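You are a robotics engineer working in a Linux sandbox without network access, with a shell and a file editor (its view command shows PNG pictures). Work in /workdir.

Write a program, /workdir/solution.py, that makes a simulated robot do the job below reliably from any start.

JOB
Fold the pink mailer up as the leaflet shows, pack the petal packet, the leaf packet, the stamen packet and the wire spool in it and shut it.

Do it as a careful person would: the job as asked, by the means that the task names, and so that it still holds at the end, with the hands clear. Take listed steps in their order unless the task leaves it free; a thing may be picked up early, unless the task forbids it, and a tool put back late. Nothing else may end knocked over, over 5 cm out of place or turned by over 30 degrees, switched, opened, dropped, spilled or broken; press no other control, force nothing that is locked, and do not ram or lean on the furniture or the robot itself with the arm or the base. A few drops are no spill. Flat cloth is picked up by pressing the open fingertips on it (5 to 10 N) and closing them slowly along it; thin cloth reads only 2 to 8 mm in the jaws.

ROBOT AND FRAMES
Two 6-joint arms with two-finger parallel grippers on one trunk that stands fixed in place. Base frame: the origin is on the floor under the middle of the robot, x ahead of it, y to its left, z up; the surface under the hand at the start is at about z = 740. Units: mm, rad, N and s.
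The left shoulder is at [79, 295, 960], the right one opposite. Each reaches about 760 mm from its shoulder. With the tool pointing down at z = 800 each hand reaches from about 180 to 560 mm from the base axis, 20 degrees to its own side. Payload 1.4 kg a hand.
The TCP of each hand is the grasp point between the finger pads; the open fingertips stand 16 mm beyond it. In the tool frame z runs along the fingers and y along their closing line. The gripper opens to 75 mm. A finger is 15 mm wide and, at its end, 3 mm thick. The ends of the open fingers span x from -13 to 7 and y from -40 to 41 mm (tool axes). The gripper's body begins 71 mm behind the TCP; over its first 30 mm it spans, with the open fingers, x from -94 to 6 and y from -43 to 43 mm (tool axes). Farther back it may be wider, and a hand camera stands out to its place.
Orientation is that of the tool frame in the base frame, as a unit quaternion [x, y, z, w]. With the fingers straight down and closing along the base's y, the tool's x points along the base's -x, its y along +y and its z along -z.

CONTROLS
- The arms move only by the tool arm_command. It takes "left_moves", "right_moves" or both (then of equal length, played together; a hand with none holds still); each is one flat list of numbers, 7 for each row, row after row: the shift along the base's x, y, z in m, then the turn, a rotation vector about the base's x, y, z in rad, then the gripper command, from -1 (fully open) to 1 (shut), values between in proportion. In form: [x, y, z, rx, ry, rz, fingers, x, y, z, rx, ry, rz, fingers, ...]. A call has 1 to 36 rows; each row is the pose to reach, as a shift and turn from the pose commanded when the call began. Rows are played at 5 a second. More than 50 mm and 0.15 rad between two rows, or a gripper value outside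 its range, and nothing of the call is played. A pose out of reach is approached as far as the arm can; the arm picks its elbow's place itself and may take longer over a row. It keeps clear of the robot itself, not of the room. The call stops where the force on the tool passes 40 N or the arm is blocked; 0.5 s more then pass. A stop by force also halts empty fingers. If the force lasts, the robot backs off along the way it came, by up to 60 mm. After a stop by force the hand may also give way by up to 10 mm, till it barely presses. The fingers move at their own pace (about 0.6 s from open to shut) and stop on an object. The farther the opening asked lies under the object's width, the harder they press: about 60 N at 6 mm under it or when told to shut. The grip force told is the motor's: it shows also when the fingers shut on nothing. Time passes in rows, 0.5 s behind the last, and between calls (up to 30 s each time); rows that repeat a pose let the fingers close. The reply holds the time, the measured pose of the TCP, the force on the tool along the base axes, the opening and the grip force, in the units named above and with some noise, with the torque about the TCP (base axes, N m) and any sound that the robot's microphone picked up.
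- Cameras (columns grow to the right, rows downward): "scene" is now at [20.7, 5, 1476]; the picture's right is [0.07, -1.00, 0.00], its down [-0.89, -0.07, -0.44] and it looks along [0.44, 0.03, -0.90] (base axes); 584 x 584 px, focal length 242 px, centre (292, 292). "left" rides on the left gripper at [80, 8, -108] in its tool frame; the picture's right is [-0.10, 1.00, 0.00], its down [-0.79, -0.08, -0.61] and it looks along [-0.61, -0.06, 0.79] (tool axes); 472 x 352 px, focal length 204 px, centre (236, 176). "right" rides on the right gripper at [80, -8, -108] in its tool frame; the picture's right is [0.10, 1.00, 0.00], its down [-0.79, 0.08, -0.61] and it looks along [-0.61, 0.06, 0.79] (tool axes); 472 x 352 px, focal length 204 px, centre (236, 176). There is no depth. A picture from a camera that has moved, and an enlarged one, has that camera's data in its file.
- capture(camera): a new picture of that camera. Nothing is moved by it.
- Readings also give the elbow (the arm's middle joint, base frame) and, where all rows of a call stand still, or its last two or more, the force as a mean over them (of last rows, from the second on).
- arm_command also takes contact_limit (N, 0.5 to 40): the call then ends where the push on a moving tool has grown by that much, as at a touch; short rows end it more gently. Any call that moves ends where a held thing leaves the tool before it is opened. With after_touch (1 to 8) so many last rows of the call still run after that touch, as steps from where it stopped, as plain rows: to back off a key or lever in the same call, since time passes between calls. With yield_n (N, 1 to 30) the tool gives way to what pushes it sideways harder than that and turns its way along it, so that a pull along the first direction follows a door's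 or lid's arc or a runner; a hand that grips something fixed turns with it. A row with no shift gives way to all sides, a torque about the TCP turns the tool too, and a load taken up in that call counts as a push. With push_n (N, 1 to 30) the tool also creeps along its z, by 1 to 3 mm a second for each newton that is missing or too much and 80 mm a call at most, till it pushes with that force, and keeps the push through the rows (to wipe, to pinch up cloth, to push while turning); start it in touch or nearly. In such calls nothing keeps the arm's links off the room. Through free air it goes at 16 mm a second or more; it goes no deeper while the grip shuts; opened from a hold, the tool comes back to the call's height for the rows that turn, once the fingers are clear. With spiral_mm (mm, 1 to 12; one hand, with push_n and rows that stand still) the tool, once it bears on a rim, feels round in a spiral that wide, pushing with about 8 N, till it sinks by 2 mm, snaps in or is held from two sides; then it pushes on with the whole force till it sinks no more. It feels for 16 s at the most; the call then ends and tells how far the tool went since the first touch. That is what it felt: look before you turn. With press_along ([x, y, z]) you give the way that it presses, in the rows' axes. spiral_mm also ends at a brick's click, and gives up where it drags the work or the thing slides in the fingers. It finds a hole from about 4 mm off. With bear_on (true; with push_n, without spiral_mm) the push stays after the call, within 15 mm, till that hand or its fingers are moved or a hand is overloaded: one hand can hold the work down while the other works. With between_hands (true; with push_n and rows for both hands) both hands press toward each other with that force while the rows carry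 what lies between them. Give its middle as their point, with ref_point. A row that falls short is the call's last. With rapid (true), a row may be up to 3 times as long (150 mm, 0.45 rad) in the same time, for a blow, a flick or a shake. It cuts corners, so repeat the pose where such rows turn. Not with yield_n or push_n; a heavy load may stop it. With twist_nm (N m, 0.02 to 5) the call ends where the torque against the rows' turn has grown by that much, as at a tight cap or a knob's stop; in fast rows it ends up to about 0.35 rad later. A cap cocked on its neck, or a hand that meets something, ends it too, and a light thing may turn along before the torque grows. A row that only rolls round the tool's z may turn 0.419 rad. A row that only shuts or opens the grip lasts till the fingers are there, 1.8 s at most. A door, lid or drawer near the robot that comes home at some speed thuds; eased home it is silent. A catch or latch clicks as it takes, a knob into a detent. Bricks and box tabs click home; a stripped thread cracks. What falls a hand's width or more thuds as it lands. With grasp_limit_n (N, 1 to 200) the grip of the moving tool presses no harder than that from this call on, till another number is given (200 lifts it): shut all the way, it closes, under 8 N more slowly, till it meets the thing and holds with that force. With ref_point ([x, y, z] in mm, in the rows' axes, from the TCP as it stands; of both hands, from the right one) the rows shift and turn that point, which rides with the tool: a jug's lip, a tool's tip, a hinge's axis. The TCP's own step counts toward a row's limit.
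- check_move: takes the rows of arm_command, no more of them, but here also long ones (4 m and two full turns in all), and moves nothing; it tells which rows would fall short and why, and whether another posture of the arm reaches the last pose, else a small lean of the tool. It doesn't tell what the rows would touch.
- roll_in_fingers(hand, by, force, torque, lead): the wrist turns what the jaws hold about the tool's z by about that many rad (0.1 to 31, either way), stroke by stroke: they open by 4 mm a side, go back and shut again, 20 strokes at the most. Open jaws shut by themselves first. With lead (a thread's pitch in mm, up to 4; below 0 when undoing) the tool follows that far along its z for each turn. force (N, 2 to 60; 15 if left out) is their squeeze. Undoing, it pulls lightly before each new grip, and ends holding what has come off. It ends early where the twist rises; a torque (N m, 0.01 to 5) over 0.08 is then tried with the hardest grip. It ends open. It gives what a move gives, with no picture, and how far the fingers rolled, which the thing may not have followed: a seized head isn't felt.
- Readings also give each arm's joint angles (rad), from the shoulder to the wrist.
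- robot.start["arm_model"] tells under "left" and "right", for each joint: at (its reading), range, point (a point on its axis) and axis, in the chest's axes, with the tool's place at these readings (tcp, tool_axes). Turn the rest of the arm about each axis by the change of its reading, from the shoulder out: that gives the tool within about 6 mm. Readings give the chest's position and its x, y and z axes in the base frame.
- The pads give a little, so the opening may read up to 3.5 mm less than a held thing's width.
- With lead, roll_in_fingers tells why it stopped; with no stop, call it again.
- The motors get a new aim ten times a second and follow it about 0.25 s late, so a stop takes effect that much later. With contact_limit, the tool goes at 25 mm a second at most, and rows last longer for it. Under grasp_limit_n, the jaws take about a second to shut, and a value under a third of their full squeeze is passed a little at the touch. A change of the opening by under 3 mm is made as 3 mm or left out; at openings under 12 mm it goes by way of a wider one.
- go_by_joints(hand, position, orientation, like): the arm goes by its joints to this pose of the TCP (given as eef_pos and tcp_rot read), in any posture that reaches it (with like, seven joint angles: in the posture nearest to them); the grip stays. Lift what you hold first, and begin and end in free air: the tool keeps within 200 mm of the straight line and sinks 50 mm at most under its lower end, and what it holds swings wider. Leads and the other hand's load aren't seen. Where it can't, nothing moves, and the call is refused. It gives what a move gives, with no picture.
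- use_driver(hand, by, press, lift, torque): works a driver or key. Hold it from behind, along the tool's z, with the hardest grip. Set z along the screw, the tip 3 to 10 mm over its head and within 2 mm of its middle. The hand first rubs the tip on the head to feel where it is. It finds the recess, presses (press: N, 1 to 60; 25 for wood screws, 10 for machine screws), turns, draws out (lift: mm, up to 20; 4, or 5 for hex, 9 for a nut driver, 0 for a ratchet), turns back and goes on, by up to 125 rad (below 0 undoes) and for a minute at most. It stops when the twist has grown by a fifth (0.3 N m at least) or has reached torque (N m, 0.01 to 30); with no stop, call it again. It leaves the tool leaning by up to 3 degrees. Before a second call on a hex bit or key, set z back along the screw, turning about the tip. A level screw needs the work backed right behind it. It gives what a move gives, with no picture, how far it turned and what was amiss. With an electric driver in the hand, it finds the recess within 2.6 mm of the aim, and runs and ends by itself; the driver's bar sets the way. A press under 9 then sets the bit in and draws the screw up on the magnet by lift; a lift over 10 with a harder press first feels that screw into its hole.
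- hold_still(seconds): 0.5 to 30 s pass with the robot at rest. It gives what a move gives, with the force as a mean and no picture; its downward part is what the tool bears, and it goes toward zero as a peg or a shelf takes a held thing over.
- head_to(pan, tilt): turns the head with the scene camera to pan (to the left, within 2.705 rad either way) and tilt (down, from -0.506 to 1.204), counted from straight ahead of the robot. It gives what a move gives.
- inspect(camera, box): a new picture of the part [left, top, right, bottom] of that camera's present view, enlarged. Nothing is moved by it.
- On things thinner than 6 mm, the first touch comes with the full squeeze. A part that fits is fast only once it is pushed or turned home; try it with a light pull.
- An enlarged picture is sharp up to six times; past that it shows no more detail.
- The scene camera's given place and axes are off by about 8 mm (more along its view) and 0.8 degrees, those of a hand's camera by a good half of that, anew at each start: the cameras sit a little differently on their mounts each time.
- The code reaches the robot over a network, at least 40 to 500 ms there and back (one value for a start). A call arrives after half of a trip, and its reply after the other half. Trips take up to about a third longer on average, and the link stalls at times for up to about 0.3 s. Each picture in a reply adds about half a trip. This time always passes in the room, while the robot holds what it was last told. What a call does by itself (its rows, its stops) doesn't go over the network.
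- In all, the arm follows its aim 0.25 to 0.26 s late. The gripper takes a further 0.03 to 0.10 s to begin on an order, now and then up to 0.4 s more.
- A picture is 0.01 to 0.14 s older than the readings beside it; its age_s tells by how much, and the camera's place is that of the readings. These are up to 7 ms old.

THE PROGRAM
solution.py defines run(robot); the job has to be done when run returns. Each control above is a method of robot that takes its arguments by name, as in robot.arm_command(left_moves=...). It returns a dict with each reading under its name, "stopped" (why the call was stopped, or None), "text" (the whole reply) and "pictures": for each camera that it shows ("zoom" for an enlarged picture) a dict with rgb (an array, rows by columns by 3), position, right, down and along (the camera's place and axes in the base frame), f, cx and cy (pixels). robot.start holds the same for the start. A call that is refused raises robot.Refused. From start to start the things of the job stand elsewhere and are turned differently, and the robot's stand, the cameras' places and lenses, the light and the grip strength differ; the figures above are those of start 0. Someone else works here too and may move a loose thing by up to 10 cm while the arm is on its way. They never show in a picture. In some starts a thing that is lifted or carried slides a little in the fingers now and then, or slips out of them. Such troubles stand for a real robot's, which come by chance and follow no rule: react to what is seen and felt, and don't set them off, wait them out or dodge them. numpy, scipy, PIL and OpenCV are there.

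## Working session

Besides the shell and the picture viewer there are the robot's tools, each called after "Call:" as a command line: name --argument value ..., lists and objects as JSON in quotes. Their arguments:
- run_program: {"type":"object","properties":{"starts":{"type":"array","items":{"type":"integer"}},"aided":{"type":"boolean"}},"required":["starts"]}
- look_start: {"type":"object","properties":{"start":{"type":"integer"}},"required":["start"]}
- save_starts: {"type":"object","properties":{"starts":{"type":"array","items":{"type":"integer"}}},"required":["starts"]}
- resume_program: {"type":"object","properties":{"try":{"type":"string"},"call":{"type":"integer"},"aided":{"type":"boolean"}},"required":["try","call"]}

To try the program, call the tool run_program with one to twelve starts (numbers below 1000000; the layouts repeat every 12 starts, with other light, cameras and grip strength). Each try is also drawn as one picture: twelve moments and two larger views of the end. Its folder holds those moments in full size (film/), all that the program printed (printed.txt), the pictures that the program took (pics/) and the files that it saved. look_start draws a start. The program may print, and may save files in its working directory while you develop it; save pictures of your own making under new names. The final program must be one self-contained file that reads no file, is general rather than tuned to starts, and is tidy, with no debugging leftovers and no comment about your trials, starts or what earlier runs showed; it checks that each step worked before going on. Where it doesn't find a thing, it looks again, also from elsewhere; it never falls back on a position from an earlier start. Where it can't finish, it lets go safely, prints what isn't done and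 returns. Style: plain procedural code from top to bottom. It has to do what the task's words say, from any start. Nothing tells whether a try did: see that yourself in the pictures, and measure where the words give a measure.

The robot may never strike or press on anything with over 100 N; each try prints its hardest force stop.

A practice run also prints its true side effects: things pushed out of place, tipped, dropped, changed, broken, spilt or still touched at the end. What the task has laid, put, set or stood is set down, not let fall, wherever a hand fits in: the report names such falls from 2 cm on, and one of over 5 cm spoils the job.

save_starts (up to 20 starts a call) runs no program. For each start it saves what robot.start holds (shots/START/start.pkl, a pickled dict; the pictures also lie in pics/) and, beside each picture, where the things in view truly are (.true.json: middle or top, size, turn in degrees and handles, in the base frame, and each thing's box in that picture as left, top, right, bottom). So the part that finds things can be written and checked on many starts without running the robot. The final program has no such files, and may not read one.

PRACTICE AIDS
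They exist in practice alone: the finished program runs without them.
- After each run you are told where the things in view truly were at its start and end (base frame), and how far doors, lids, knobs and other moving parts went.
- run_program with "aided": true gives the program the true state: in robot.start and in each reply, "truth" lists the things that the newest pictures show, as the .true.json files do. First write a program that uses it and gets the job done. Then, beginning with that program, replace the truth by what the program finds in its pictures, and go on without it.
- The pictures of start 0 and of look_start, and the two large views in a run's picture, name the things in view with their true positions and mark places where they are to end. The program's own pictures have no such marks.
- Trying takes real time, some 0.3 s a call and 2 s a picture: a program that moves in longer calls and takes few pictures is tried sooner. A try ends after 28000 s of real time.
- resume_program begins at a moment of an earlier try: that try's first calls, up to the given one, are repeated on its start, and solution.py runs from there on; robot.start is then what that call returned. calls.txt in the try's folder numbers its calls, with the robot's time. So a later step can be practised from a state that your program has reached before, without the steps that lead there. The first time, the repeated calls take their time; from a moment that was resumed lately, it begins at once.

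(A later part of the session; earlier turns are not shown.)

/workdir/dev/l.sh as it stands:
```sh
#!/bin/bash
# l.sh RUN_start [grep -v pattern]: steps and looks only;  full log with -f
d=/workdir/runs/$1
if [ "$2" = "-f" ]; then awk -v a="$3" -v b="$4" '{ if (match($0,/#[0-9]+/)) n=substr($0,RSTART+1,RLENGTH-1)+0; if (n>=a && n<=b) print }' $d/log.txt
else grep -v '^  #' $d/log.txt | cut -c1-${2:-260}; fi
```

```bash
cd /workdir; dev/l.sh 042_start0 230; echo; dev/l.sh 042_start8 230 | grep -v "things\|hand sees" | tail -32
```

```text
STEP calibrate
LOOK #55 t=107 x=375 y=77 b=2 u0.000 | ERR  
LOOK #57 t=109 x=375 y=77 b=2 u0.000 | ERR  
  things pe(394,395,81) le(497,306,139) st(289,-339,124) wi(456,-327,-8) | true pe(391,400,9,81) le(496,310,8,-40) st(291,-346,8,-57) wi(460,-332,8,-89)
STEP park petal packet
  hand sees pe (392,399,82) | true pe(391,400,9,81)
LOOK #72 t=137 x=375 y=77 b=2 u0.000 | ERR  
  things pe(363,434,1) le(496,306,139) st(290,-339,124) wi(456,-327,20) | true pe(359,440,9,-1) le(496,310,8,-40) st(291,-346,8,-57) wi(460,-332,8,-89)
STEP park stamen packet
  hand sees st (293,-346,123) | true st(291,-346,8,-57)
  hand sees st (291,-345,123) | true st(291,-346,8,-57)
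LOOK #89 t=166 x=375 y=77 b=2 u0.000 | ERR  
  things pe(363,434,1) le(497,306,139) st(363,-431,0) wi(457,-327,-8) | true pe(359,440,9,-1) le(496,310,8,-40) st(366,-439,8,1) wi(460,-332,8,-89)
STEP park wire spool
  hand sees wi (458,-330,17) | true wi(460,-332,8,-89)
LOOK #104 t=192 x=375 y=77 b=2 u0.000 | ERR  
  things pe(363,435,1) le(497,306,139) st(363,-431,0) wi(466,-436,-17) | true pe(359,440,9,-1) le(496,310,8,-40) st(366,-439,8,1) wi(471,-443,8,-60)
STEP park leaf packet
  hand sees le (498,306,140) | true le(496,310,8,-40)
LOOK #119 t=219 x=375 y=77 b=2 u0.000 | ERR  
  things pe(363,434,1) le(465,442,2) st(363,-431,0) wi(466,-436,-8) | true pe(359,440,9,-1) le(462,447,8,1) st(366,-439,8,1) wi(471,-443,8,-60)
STEP slide_blank 390 40 -60
LOOK #130 t=240 x=376 y=46 b=-53 u0.000 | ERR y+2 
  things pe(363,435,1) le(465,442,3) st(363,-431,0) wi(466,-436,-7) | true pe(359,440,9,-1) le(462,447,8,1) st(366,-439,8,1) wi(471,-443,8,-60)
STEP slide_blank 390 40 -60
LOOK #141 t=258 x=387 y=41 b=-60 u0.000 | ERR y+2 
  things pe(363,435,1) le(465,442,2) st(363,-431,-1) wi(466,-436,1) | true pe(359,440,9,-1) le(462,447,8,1) st(366,-439,8,1) wi(471,-443,8,-60)
STEP fold_front
LOOK #160 t=308 F=81 x=388 y=41 b=-60 u0.000 | ERR  
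STEP raise_back
  NOTE 173 ["right hand out of reach, approached as far as the arm can: row 9 (row 9: the arm would meet the robot's body; short by 5.0 mm and 0.035 rad)"]
  NOTE 179 ["right hand out of reach, approached as far as the arm can: row 1 (row 1: the arm would meet the robot's body; short by 19.0 mm and 0.035 rad)"]
  NOTE 180 ["right hand out of reach, approached as far as the arm can: row 1 (row 1: the arm would meet the robot's body; short by 22.0 mm and 0.017 rad)"]
  NOTE 182 ["right hand out of reach, approached as far as the arm can: row 1 (row 1: the arm would meet the robot's body; short by 30.0 mm and 0.122 rad)"]
  NOTE 188 ["right hand out of reach, approached as far as the arm can: row 1 (row 1: the arm would meet the robot's body; short by 19.0 mm and 0.035 rad)"]
LOOK #192 t=383 F=81 K=46 lid=4 RW=9 x=386 y=50 b=-41 u0.000 | ERR  
STEP fold_back
LOOK #199 t=413 F=80 K=80 lid=3 RW=8 x=386 y=50 b=-41 u0.000 | ERR  
STEP fold_ears right
LOOK #214 t=472 F=80 K=66 lid=2 LW=-2 Rfe=89 Rbe=80 RW=4 x=400 y=1 u0.000 | ERR  
STEP fold_ears left
LOOK #229 t=530 F=81 K=64 lid=1 Lfe=88 Lbe=86 LW=-6 Rfe=90 Rbe=80 RW=-2 x=400 u0.000 | ERR K+8 RW-8 LW-7 
STEP right_lid right
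LOOK #243 t=579 F=80 K=84 lid=-7 Lfe=88 Lbe=86 LW=-6 Rfe=90 Rbe=80 RW=-18 x=397 y=-1 u0.000 | ERR K+7 lid-6 RW-8 LW-6 
STEP raise_side right
LOOK #256 t=622 F=81 K=79 lid=-4 Lfe=89 Lbe=86 LW=-6 RO=48 RS=2 RI=-1 Rfe=88 Rbe=80 RW=-16 x=402 y=-1 u0.000 | ERR K+4 Rbe-10 RW-6 LW-6 
STEP right_lid right
LOOK #270 t=673 F=80 K=84 lid=-6 Lfe=88 Lbe=86 LW=-6 RO=43 RS=8 RI=-1 Rfe=90 Rbe=81 RW=-16 x=399 y=-2 u0.000 | ERR RS+7 K+6 lid-5 RW-5 LW-6 
STEP fold_side right
LOOK #287 t=736 F=80 K=82 lid=-4 Lfe=86 Lbe=86 LW=-6 RO=36 RS=82 RI=15 Rfe=92 Rbe=81 RW=-16 x=406 y=-4 b=2 u0.000 | ERR Rfe+4 RS+52 RI-48 K+5 RW-5 LW-6 
STEP fold_side right
LOOK #304 t=799 F=82 K=80 lid=1 Lfe=88 Lbe=86 LW=-1 RO=22 RS=5 RI=99 Rfe=83 Rbe=82 RW=-16 x=402 y=2 u0.000 | ERR RS-39 RO+10 RI+33 RW-5 x-2 
STEP right_lid right
LOOK #318 t=850 F=80 K=82 lid=-5 Lfe=88 Lbe=86 LW=-4 RO=16 RS=12 RI=99 Rfe=83 Rbe=81 RW=-19 x=398 y=-1 b=-1 u0.000 | ERR RS-32 RI+34 K+5 RW-7 
STEP raise_side right
LOOK #331 t=893 F=80 K=79 lid=-3 Lfe=88 Lbe=86 LW=-6 RO=3 RS=115 Rfe=83 Rbe=81 RW=-12 x=405 b=1 u0.003 | ERR RS+71 RO-10 RI-65 K+4 LW-6 
STEP right_lid right
LOOK #345 t=943 F=79 K=82 lid=-3 Lfe=87 Lbe=86 LW=-4 RO=4 RS=114 Rfe=84 Rbe=81 RW=-12 x=399 y=-1 u0.001 | ERR RS+70 RO-9 RI-65 
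STEP raise_side right
LOOK #358 t=988 F=80 K=80 lid=-4 Lfe=88 Lbe=86 LW=-6 RO=4 RS=114 RI=2 Rfe=84 Rbe=80 RW=-15 x=405 b=1 u0.002 | ERR RS+70 RO-10 RI-64 K+5 LW-6 
END t=988 LO=1 Lfe=86 Lbe=85 Rfe=81 F=81 RS=44 RO=14 RI=65 K=76 lid=-1 Rbe=80 RW=-12 x=405 y=-1 b=1 pe(359,440,9,-1) le(462,447,8,1) st(366,-439,8,1) wi(471,-443,8,-60)

LOOK #95 t=149 x=388 y=34 b=-60 u0.000 | ERR  
STEP fold_front
LOOK #113 t=192 F=3 x=388 y=36 b=-61 u0.000 | ERR  
STEP fold_front
LOOK #126 t=235 F=81 x=387 y=35 b=-61 u0.000 | ERR x-2 
STEP raise_back
LOOK #140 t=281 F=106 K=-44 lid=86 LW=17 RW=-44 x=340 y=150 b=-38 u0.009 | ERR lid+82 RW-50 K-80 F+39 LW+17 x+14 y-17 
STEP raise_back
SETBACK the front wall is not between the jaws
LOOK #149 t=301 F=120 K=-44 lid=50 LW=17 RW=8 x=382 y=116 b=-38 u0.023 | ERR lid+46 K-80 F+42 LW+17 x+23 y-10 
STEP raise_back
SETBACK the front wall is not between the jaws
LOOK #158 t=320 F=80 K=24 lid=14 LW=11 RW=8 x=398 y=70 b=-46 u0.001 | ERR lid+9 K-10 LW+11 
STEP raise_back
LOOK #172 t=366 F=81 K=42 lid=5 RW=10 x=376 y=54 b=-41 u0.000 | ERR  
STEP fold_back
LOOK #179 t=394 F=81 K=80 lid=2 LW=1 RW=6 x=377 y=56 b=-41 u0.000 | ERR  
STEP fold_ears right
LOOK #194 t=448 F=81 K=64 lid=2 LW=-1 Rfe=90 Rbe=80 RW=2 x=399 y=1 u0.000 | ERR  
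STEP fold_ears left
LOOK #209 t=501 F=82 K=61 lid=3 Lfe=90 Lbe=83 LW=-1 Rfe=92 Rbe=81 RW=2 x=405 y=-1 b=-1 u0.000 | ERR  
STEP right_lid right
LOOK #223 t=545 F=81 K=81 lid=-4 Lfe=92 Lbe=84 LW=-3 Rfe=90 Rbe=80 RW=-13 x=398 y=-1 b=-1 u0.001 | ERR  
STEP right_lid right
LOOK #237 t=589 F=82 K=82 lid=-6 Lfe=90 Lbe=82 LW=-5 Rfe=91 Rbe=80 RW=-18 x=399 y=-3 b=-1 u0.000 | ERR lid-4 RW-6 K+4 LW-6 
STEP raise_side right
LOOK #250 t=628 F=82 K=78 lid=-4 Lfe=92 Lbe=84 LW=-4 RO=50 RS=-1 RI=-1 Rfe=90 Rbe=80 RW=-16 x=403 y=-1 u0.000 | ERR RW-5 Rbe-10 LW-5 
STEP right_lid right
LOOK #264 t=673 F=82 K=80 lid=-2 Lfe=90 Lbe=82 LW=-2 RO=46 RS=2 Rfe=91 Rbe=82 RW=-14 x=398 y=-3 u0.000 | ERR  
STEP right_lid right
LOOK #278 t=718 F=82 K=81 lid=-4 Lfe=90 Lbe=83 LW=-4 RO=46 Rfe=91 Rbe=81 RW=-16 x=398 y=-2 u0.000 | ERR RW-5 LW-5 
END t=718 lid=-1 RW=-12 K=78 Rbe=80 Rfe=89 F=81 RO=45 RS=1 Lfe=90 Lbe=82 RI=1 x=400 y=-1 b=-1 pe(359,443,9,1) le(468,448,8,1) st(433,-448,8,25) wi(209,-446,8,-22)
```

```bash
cd /workdir; dev/l.sh 042_start0 -f 160 200 | cut -c1-200; echo; dev/l.sh 042_start0 -f 229 243| cut -c1-200;  dev/l.sh 042_start0 -f 270 304| cut -c1-200
```

```text
LOOK #160 t=308 F=81 x=388 y=41 b=-60 u0.000 | ERR  
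STEP raise_back
  #161 take_panel:2 l(-14,-60,25) e(1,-2,-1) g60 | 
  #162 take_panel:3 l(-14,-58,24) e(1,1,-1) g2 | F=85
  #163 raise_back:10 l(-15,-53,132) e(-2,3,-3) g2 | F=71 RO=-2 x=393 y=41 tilt=19
  #164 raise_back:12 l(-14,-59,134) e(-1,-2,-1) g2 | x=385 y=53 b=-42
  #165 raise_back:14 r(143,166,39) e(-1,1,-1) g75 | 
  #166 raise_back:15 r(62,161,42) e(-0,1,-1) g75 | F=73 x=388 b=-40
  #167 raise_back:16 l(-14,-58,27) e(-1,-2,1) g2 | F=97 RO=2 RW=4 x=386 y=51 tilt=6
  #168 raise_back:18 l(-15,-51,4) e(0,5,0) g56 | F=81 K=9 lid=2 RW=12 tilt=0
  #169 raise_back:20 r(61,33,106) e(1,7,-1) g75 | K=93 lid=-0 RW=15
  #170 wait | 
  #171 raise_back:22 r(147,106,101) e(2,-2,-1) g75 | K=45 RW=6
  #172 raise_back:23 l(-16,-56,87) e(-1,-2,-2) g57 | 
  NOTE 173 ["right hand out of reach, approached as far as the arm can: row 9 (row 9: the arm would meet the robot's body; short by 5.0 mm and 0.035 rad)"]
  #174 let_go:8 l(-118,-260,147) e(1,-3,-0) g75 | 
  #175 let_go:8 l(-111,-263,219) e(7,-6,1) g75 | 
  #176 let_go:8 l(-112,-263,260) e(7,-6,2) g75 | 
  #178 let_go:8 r(314,158,143) e(4,-2,-2) g75 | 
  NOTE 179 ["right hand out of reach, approached as far as the arm can: row 1 (row 1: the arm would meet the robot's body; short by 19.0 mm and 0.035 rad)"]
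  #179 let_go:8 r(313,158,144) e(-33,24,-54) g75 | 
  NOTE 180 ["right hand out of reach, approached as far as the arm can: row 1 (row 1: the arm would meet the robot's body; short by 22.0 mm and 0.017 rad)"]
  #180 let_go:8 r(313,159,148) e(-1,1,-36) g75 | 
  NOTE 182 ["right hand out of reach, approached as far as the arm can: row 1 (row 1: the arm would meet the robot's body; short by 30.0 mm and 0.122 rad)"]
  #183 let_go:8 l(-122,-284,253) e(-2,0,-0) g75 | 
  #184 let_go:8 l(-120,-287,322) e(-1,-3,-2) g75 | 
  #185 let_go:8 l(-119,-287,360) e(-1,-3,-4) g75 | 
  #187 let_go:8 r(313,159,148) e(-0,-0,-0) g75 | 
  NOTE 188 ["right hand out of reach, approached as far as the arm can: row 1 (row 1: the arm would meet the robot's body; short by 19.0 mm and 0.035 rad)"]
  #188 let_go:8 r(313,159,148) e(-36,25,-55) g75 | 
  #189 let_go:8 r(311,159,193) e(-2,-0,4) g75 | 
LOOK #192 t=383 F=81 K=46 lid=4 RW=9 x=386 y=50 b=-41 u0.000 | ERR  
STEP fold_back
  #193 fold_back:10 r(7,130,53) e(2,-1,-4) g0 l(-197,-8,6) e(1,2,4) g52 | 
  #194 fold_back:15 r(8,-16,61) e(3,1,3) g0 | Lbe=-3 K=138 lid=9
  #195 wait | Lbe=-8 K=140
  #196 fold_back:17 r(63,138,99) e(-2,3,-1) g0 | Lbe=-1 K=80 lid=1 Rbe=-1
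  #197 fold_back:18 l(-209,-11,81) e(-1,-1,-1) g52 | 
LOOK #199 t=413 F=80 K=80 lid=3 RW=8 x=386 y=50 b=-41 u0.000 | ERR  
STEP fold_ears right
  #200 take_panel:2 l(-38,-61,25) e(0,-2,-0) g60 | 

LOOK #229 t=530 F=81 K=64 lid=1 Lfe=88 Lbe=86 LW=-6 Rfe=90 Rbe=80 RW=-2 x=400 u0.000 | ERR K+8 RW-8 LW-7 
STEP right_lid right
  #230 take_panel:2 l(-39,-60,24) e(-1,-1,-1) g60 | K=60
  #231 take_panel:3 l(-36,-56,26) e(2,3,1) g2 | F=84 x=406
  #232 carry:2 l(-35,-53,30) e(1,4,-0) g2 | tilt=2
  #233 carry:4 l(-36,-51,29) e(0,6,3) g2 | F=87 K=62 x=395 b=-19 tilt=0
  #234 take_panel:2 r(112,112,111) e(2,0,-4) g69 | 
  #235 take_panel:3 r(112,112,110) e(2,-0,-5) g3 | RW=-1
  #236 right_lid:9 r(109,85,121) e(1,7,-3) g3 | K=82 lid=-3 RW=-25
  #237 right_lid:11 r(112,77,124) e(3,2,-2) g3 | RW=-12 tilt=2
  #238 right_lid:12 r(169,94,163) e(-0,-0,-3) g49 | K=80 tilt=0
  #239 carry:2 l(-36,-56,29) e(-0,1,-2) g2 | x=397 y=-3
  #240 carry:4 l(-33,-59,28) e(3,-1,2) g2 | K=78 RW=-10 b=-0
  #241 right_lid:14 l(-87,-55,99) e(1,4,4) g56 | F=81
LOOK #243 t=579 F=80 K=84 lid=-7 Lfe=88 Lbe=86 LW=-6 Rfe=90 Rbe=80 RW=-18 x=397 y=-1 u0.000 | ERR K+7 lid-6 RW-8 LW-6 
STEP raise_side right
LOOK #270 t=673 F=80 K=84 lid=-6 Lfe=88 Lbe=86 LW=-6 RO=43 RS=8 RI=-1 Rfe=90 Rbe=81 RW=-16 x=399 y=-2 u0.000 | ERR RS+7 K+6 lid-5 RW-5 LW-6 
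STEP fold_side right
  #271 take_panel:2 l(-38,-59,25) e(0,0,-0) g60 | 
  #272 take_panel:3 l(-36,-56,25) e(2,3,-0) g2 | F=84 x=405
  #273 carry:2 l(-36,-51,32) e(1,6,2) g2 | K=76 x=407 tilt=4
  #274 carry:4 l(-35,-54,27) e(2,3,2) g2 | F=88 x=402 y=-1 tilt=0
  #275 fold_side:11 r(206,-12,47) e(-1,-4,-3) g53 l(-36,-56,28) e(2,5,3) g2 | 
  #276 fold_side:15 r(77,-3,65) e(-2,5,4) g53 | Rfe=89 RS=67 RO=89 RI=32 Rbe=96
  #277 fold_side:17 r(84,-0,44) e(-7,8,15) g26 | RS=50 RI=96 Rbe=90
  #278 fold_side:18 r(88,-0,42) e(-7,8,8) g18 | RS=42 RI=115
  #279 fold_side:20 r(85,4,36) e(-10,12,10) g19 | RS=49 RI=113 K=78
  #280 fold_side:21 r(93,-49,83) e(-2,-1,-0) g40 | Rfe=87 RS=33 RO=51 RI=66 Rbe=80
  #281 fold_side:22 l(-85,-61,96) e(2,2,1) g56 | F=81
  #283 press_side:2 r(94,-19,70) e(1,1,0) g16 | RO=38 x=406 y=-4 b=3
  #284 press_side:4 r(91,-8,60) e(-2,12,-5) g16 | Rfe=92 F=92
  #285 press_side:5 r(95,-18,115) e(2,2,0) g16 | Rfe=87 F=81 RS=31 RI=63
LOOK #287 t=736 F=80 K=82 lid=-4 Lfe=86 Lbe=86 LW=-6 RO=36 RS=82 RI=15 Rfe=92 Rbe=81 RW=-16 x=406 y=-4 b=2 u0.000 | ERR Rfe+4 RS+52 RI-48 K+5 RW-5 LW-6 
STEP fold_side right
  #288 take_panel:2 l(-41,-59,26) e(-3,-0,1) g60 | 
  #289 take_panel:3 l(-38,-57,28) e(0,2,2) g2 | F=84 x=411
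  #290 carry:2 l(-38,-54,32) e(-0,4,2) g2 | tilt=2
  #291 carry:4 l(-35,-53,30) e(3,5,4) g2 | F=88 x=404 y=0 b=1 tilt=0
  #292 fold_side:11 r(207,-12,46) e(0,-4,-3) g52 l(-37,-57,31) e(3,5,5) g2 | 
  #293 fold_side:15 r(91,-14,59) e(12,-6,-3) g52 | RS=40 RO=29 RI=82 Rbe=67
  #294 fold_side:17 r(116,-11,36) e(25,-3,7) g28 | Rfe=63 RS=62 RO=2 RI=74 Rbe=69
  #295 fold_side:18 r(117,-11,36) e(22,-3,2) g25 | RS=85 RO=0 RI=50
  #296 fold_side:20 r(116,-9,35) e(21,-1,9) g26 | RS=76 RI=59
  #297 fold_side:21 r(93,-48,84) e(-2,0,1) g40 | Rfe=80 RS=44 RO=20 RI=66 K=80 Rbe=80
  #298 fold_side:22 l(-89,-63,95) e(0,1,-1) g56 | F=81
  #300 press_side:2 r(94,-22,70) e(1,-2,0) g16 | 
  #301 press_side:4 r(92,-12,57) e(-1,8,-8) g16 | Rfe=83 F=92 RO=0
  #302 press_side:5 r(94,-19,115) e(1,1,-0) g16 | Rfe=81 F=81 RO=12
LOOK #304 t=799 F=82 K=80 lid=1 Lfe=88 Lbe=86 LW=-1 RO=22 RS=5 RI=99 Rfe=83 Rbe=82 RW=-16 x=402 y=2 u0.000 | ERR RS-39 RO+10 RI+33 RW-5 x-2 
STEP right_lid right
```

```bash
cd /workdir; dev/l.sh 042_start8 -f 99 140 | cut -c1-200; for s in 3 6; do echo; grep -A17 "STEP fold_side" runs/042_start$s/log.txt | head -18 | tail -12| cut -c1-200; grep "SETBACK\|NOTE" runs/042_start$s/log.txt | cut -c1-150;  grep STEP runs/042_start$s/log.txt | cut -d' ' -f2 | tr '\n' ' '; done
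```

```text
  #101 get_under_front:8 r(83,-85,6) e(3,3,0) g74 l(-84,-116,40) e(-4,0,-3) g75 | 
  #102 get_under_front:10 r(79,-87,3) e(-1,-2,2) g71 | 
  #103 get_under_front:14 r(77,-81,14) e(-3,3,-0) g52 l(-76,-87,43) e(4,-1,-2) g75 | F=3
  #104 get_under_front:16 r(81,-76,63) e(1,-0,-3) g75 | y=37
  #105 pin_floor:2 r(0,29,8) e(0,3,2) g0 | 
  #106 pin_floor:4 r(-3,28,9) e(-3,2,8) g0 | 
  #107 fold_front:13 l(-62,-35,90) e(-2,6,5) g75 | 
  #108 fold_front:14 l(-64,-124,27) e(-4,1,2) g45 | 
  #109 fold_front:18 l(-62,-19,25) e(-2,1,-7) g0 | 
  #110 wait | 
  #111 fold_front:20 l(-61,-107,116) e(-1,-0,0) g0 r(0,28,87) e(0,2,-4) g0 | 
LOOK #113 t=192 F=3 x=388 y=36 b=-61 u0.000 | ERR  
STEP fold_front
  #114 get_under_front:8 r(83,-86,7) e(3,2,1) g75 l(-85,-116,41) e(-5,0,-2) g75 | 
  #115 get_under_front:10 r(78,-87,4) e(-2,-2,2) g69 | 
  #116 get_under_front:14 r(77,-85,15) e(-3,-2,1) g66 l(-77,-87,44) e(3,-1,-2) g75 | F=21
  #117 get_under_front:16 r(82,-75,62) e(2,-0,-4) g75 | F=8
  #118 pin_floor:2 r(0,29,7) e(0,3,1) g0 | tilt=2
  #119 pin_floor:4 r(-3,28,8) e(-3,2,7) g0 | F=14 tilt=0
  #120 fold_front:13 l(-60,-43,80) e(0,-2,-4) g75 | F=86
  #121 fold_front:14 l(-63,-124,27) e(-3,1,2) g51 | F=41
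  #122 fold_front:18 l(-63,-16,36) e(-3,4,4) g0 | Rfe=-4 F=137 Lfe=-4
  #123 wait | 
  #124 fold_front:20 l(-61,-107,115) e(-1,-1,-0) g0 r(1,28,87) e(1,2,-4) g0 | Rfe=-1 F=80 Lfe=-1
LOOK #126 t=235 F=81 x=387 y=35 b=-61 u0.000 | ERR x-2 
STEP raise_back
  #127 take_panel:2 l(-15,-58,25) e(-0,0,-0) g60 | 
  #128 take_panel:3 l(-13,-57,24) e(2,1,-2) g2 | F=85
  #129 raise_back:10 l(-13,-57,134) e(-0,-0,-1) g2 | F=71 y=41 tilt=19
  #130 raise_back:12 l(-14,-59,133) e(-1,-2,-2) g2 | x=385 y=52 b=-44
  #131 raise_back:14 r(143,166,40) e(-1,1,-1) g74 | 
  #132 raise_back:15 r(64,163,39) e(2,3,-3) g75 | RW=5 y=55 b=-42
  #133 raise_back:16 l(-10,-70,30) e(3,-14,4) g2 | lid=-3 tuck=-3 RW=18 F=95 x=374 y=59 tilt=2
  #134 raise_back:18 l(-16,-52,3) e(-1,4,0) g55 | lid=2 RW=16 K=4 F=81 y=62 tilt=0
  #135 raise_back:20 r(60,26,109) e(-0,0,2) g74 | lid=4 tuck=-1 RW=13 K=85
  #136 wait | 
  #137 raise_back:22 r(146,107,101) e(1,-1,-1) g74 | RW=6 K=41
  #138 raise_back:23 l(-18,-55,87) e(-3,-1,-2) g56 | K=39 F=76 x=384 y=54 tilt=39
LOOK #140 t=281 F=106 K=-44 lid=86 LW=17 RW=-44 x=340 y=150 b=-38 u0.009 | ERR lid+82 RW-50 K-80 F+39 LW+17 x+14 y-17 
STEP raise_back

  #327 fold_side:15 r(76,-4,65) e(-4,4,3) g51 | RO=89 RS=66 Rbe=95 RI=35 Rfe=89
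  #328 fold_side:17 r(83,-2,44) e(-9,6,15) g27 | RS=49 Rbe=90 RI=96
  #329 fold_side:18 r(87,-1,42) e(-8,7,8) g18 | RS=42 RI=115
  #330 fold_side:20 r(82,2,35) e(-13,10,9) g20 | K=78 RS=48 RI=113
  #331 fold_side:21 r(93,-45,86) e(-2,3,2) g40 | RO=53 RS=33 Rbe=80 RI=69 Rfe=85
  #332 fold_side:22 l(-89,-63,95) e(-0,-0,0) g56 | RO=51 RI=66 F=79
  #334 press_side:2 r(91,-20,72) e(-2,0,2) g16 | RO=36 RS=38 RI=83 x=405 y=-5 b=3
  #335 press_side:4 r(83,-20,68) e(-10,0,3) g16 | RO=40 Rbe=93 Rfe=92
  #336 press_side:5 r(91,-23,112) e(-2,-3,-3) g16 | RO=45 RS=32 Rbe=80 RI=66 Rfe=85
LOOK #338 t=894 F=81 K=79 Lfe=90 Lbe=84 RO=52 RS=-8 RI=98 Rfe=82 Rbe=82 RW=-16 x=402 y=-5 b=2 u0.000 | ERR RO+7 RS-40 RI+32 RW-4 x-3 
STEP right_lid right
  #339 take_panel:2 l(-40,-59,24) e(-2,-0,-1) g60 | 
  NOTE 180 ['stopped in row 5 (right hand): the force on the tool passed its limit at 40 N (the readings are from after the stop); the commanded pose 
SETBACK stopped in row 5 (right hand): the force on the tool passed its limit at 40 N (the readings are from after the stop); the commanded pose is no
calibrate park park park park slide_blank slide_blank slide_blank slide_blank slide_blank fold_front fold_front fold_front fold_front raise_back fold_back fold_ears fold_ears right_lid raise_side right_lid fold_side right_lid fold_side right_lid 
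  #291 fold_side:15 r(76,-4,65) e(-3,4,3) g50 | RO=88 RS=68 RI=31 Rbe=94
  #292 fold_side:17 r(84,-1,43) e(-7,7,14) g26 | RS=52 RI=95 Rbe=90
  #293 fold_side:18 r(89,-2,40) e(-6,6,6) g15 | RS=46 RI=117
  #294 fold_side:20 r(86,5,30) e(-9,13,4) g18 | RS=53 RI=114 K=79
  #295 fold_side:21 r(94,-50,82) e(-1,-2,-1) g40 | RO=51 RS=34 RI=66 Rbe=81
  #296 fold_side:22 l(-85,-62,95) e(1,1,0) g56 | F=80
  #298 press_side:2 r(93,-20,72) e(0,0,2) g16 | RO=42 RS=38 RI=78
  #299 press_side:4 r(78,-19,68) e(-15,1,3) g16 | Rfe=111 RO=56 RI=80 Rbe=115
  #300 press_side:5 r(90,-23,112) e(-3,-3,-3) g16 | Rfe=88 RO=51 RS=34 RI=66 Rbe=81
LOOK #302 t=772 F=80 K=84 lid=-4 Lfe=88 Lbe=84 LW=-6 RO=58 RS=-1 RI=98 Rfe=95 Rbe=83 RW=-20 x=424 y=-2 u0.000 | ERR Rfe+7 RO+7 RS-35 RI+32 K+4 LW-6 RW-9 
STEP fold_side right
  #303 take_panel:2 l(-38,-59,25) e(0,0,-1) g60 | 
calibrate park park park park slide_blank slide_blank slide_blank slide_blank slide_blank slide_blank fold_front raise_back fold_back fold_ears fold_ears right_lid raise_side right_lid fold_side fold_side raise_side right_lid raise_side right_lid raise_side 
```

```bash
cd /workdir; grep -h "get_under_front:1[04]\|NOTE" runs/042_start[036]/log.txt | grep -v "out of reach" | cut -c1-140; grep -h "slide_blank [0-9]\|^LOOK" runs/042_start6/log.txt | sed -n 6,19p | grep LOOK | cut -c1-60;  grep -h "slide_blank [0-9]\|^LOOK" runs/042_start3/log.txt | sed -n 6,17p | grep LOOK| cut -c1-60; grep -h "shut\|under" runs/02[01]_start0/log.txt | cut -c1-200; grep -h "146\|held\|off" runs/025_start0/log.txt | cut -c1-200
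```

```text
  #149 get_under_front:10 r(79,-87,2) e(-1,-2,0) g69 | y=41
  #150 get_under_front:14 r(78,-85,13) e(-2,-2,-0) g66 l(-73,-87,42) e(7,-1,-4) g75 | F=21
  NOTE 180 ['stopped in row 5 (right hand): the force on the tool passed its limit at 40 N (the readings are from after the stop); the comma
  #180 get_under_front:10 r(81,-89,-1) e(1,-4,-3) g75 | 
  #192 get_under_front:10 r(80,-90,2) e(-0,-5,0) g68 | 
  #193 get_under_front:14 r(78,-84,12) e(-2,-2,-1) g52 l(-77,-86,43) e(3,0,-3) g75 | F=4
  #205 get_under_front:10 r(80,-89,2) e(-0,-4,0) g67 | 
  #206 get_under_front:14 r(78,-81,12) e(-2,0,-1) g44 l(-78,-85,45) e(2,1,-1) g75 | 
  #218 get_under_front:10 r(80,-89,2) e(0,-4,0) g67 | y=48
  #219 get_under_front:14 r(79,-88,14) e(-1,-6,1) g60 l(-77,-86,44) e(3,0,-2) g75 | F=21 y=45
  #182 get_under_front:10 r(78,-87,1) e(-2,-2,-0) g65 | 
  #183 get_under_front:14 r(78,-86,13) e(-2,-4,-0) g64 l(-77,-86,43) e(3,0,-3) g75 | F=22
LOOK #115 t=218 x=467 y=-59 b=-20 u0.000 | ERR  
LOOK #125 t=236 x=424 y=-5 b=-19 u0.000 | ERR  
LOOK #135 t=256 x=413 y=18 b=-40 u0.000 | ERR  
LOOK #145 t=273 x=413 y=35 b=-46 u0.000 | ERR  
LOOK #155 t=291 x=417 y=37 b=-49 u0.000 | ERR  
LOOK #165 t=308 x=423 y=40 b=-52 u0.000 | ERR  
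LOOK #175 t=325 x=430 y=40 b=-55 u0.000 | ERR  
LOOK #193 t=375 F=79 x=433 y=39 b=-56 u0.001 | ERR  
LOOK #117 t=221 x=392 y=26 b=-156 u0.000 | ERR  
LOOK #128 t=241 x=411 y=59 b=-118 u0.000 | ERR  
LOOK #139 t=262 x=422 y=64 b=-91 u0.000 | ERR  
LOOK #150 t=282 x=416 y=55 b=-78 u0.001 | ERR  
LOOK #161 t=301 x=413 y=49 b=-69 u0.000 | ERR  
LOOK #172 t=320 x=406 y=44 b=-64 u0.000 | ERR  
LOOK #190 t=351 F=-1 x=406 y=44 b=-64 u0.000 | ERR  
shut r at [ 60.3 -87.6  -2.8] err [ 0.3 -2.7 -4.4] rot1 F [ -0.4   0.3 -14. ] W15 op 64.8
under l at [ -58.3 -107.1    6.9] err [ 1.7 -4.1 -5.1] rot1 F [ 0.1  1.8 -0.4] W5 op 0.0
under r at [ 60.5 -84.9   8.5] err [ 0.5 -4.1 -4.4] rot0 F [ -0.8   0.2 -10.1] W16 op 64.0
under r at [ 27. 152. 101.] err [-49.  -3.  63.] rot10 F [123.2   2.9 102.9] W4 op 0.0
shut r at [ 67.8 -88.   -2.4] err [-0.2 -3.  -4. ] rot0 F [ -0.5   0.3 -14.7] W14 op 65.0
under l at [-67.  -90.4  39.1] err [ 1.  -4.5 -6.6] rot2 F [0.2 2.6 0.5] W5 op 74.8
under r at [ 67.6 -81.4   7.2] err [-0.4 -0.4 -5.7] rot1 F [ -0.3  -0.4 -10.8] W12 op 53.1
under r at [ 91.2 164.   23.1] err [ 15.2   9.  -18.9] rot5 F [-2.8 -2.6  0.8] W7 op 0.0
off r at [145.8 106.8 100.2] err [ 0.8 -1.3 -2.4] rot0 F [1.6 0.1 1. ] W4 op 75.0
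held l at [-198.6  -10.9   -1.6] err [-0.6 -0.9 -3.6] rot0 F [  0.    0.5 -20.2] W26 op 52.4
held r at [  9.2 -24.   48.3] err [4.2 1.5 4.8] rot1 F [-2.1 -2.9 -5.9] W7 op 0.0
off r at [ 62.6 135.5  99.4] err [-2.4  0.3  0.3] rot1 F [1.5 0.4 0.9] W6 op 0.0
```

```bash
cd /workdir; ls; wc -l src/*.py
```

```text
__pycache__
dev
pics
runs
shots
show_true.py
solution.py
src
start0
v.png
  103 src/harness.py
  357 src/p1_core.py
  402 src/p2_vision.py
  418 src/p3_steps.py
  116 src/p4_things.py
  126 src/p5_main.py
   20 src/t_open.py
 1542 total
```

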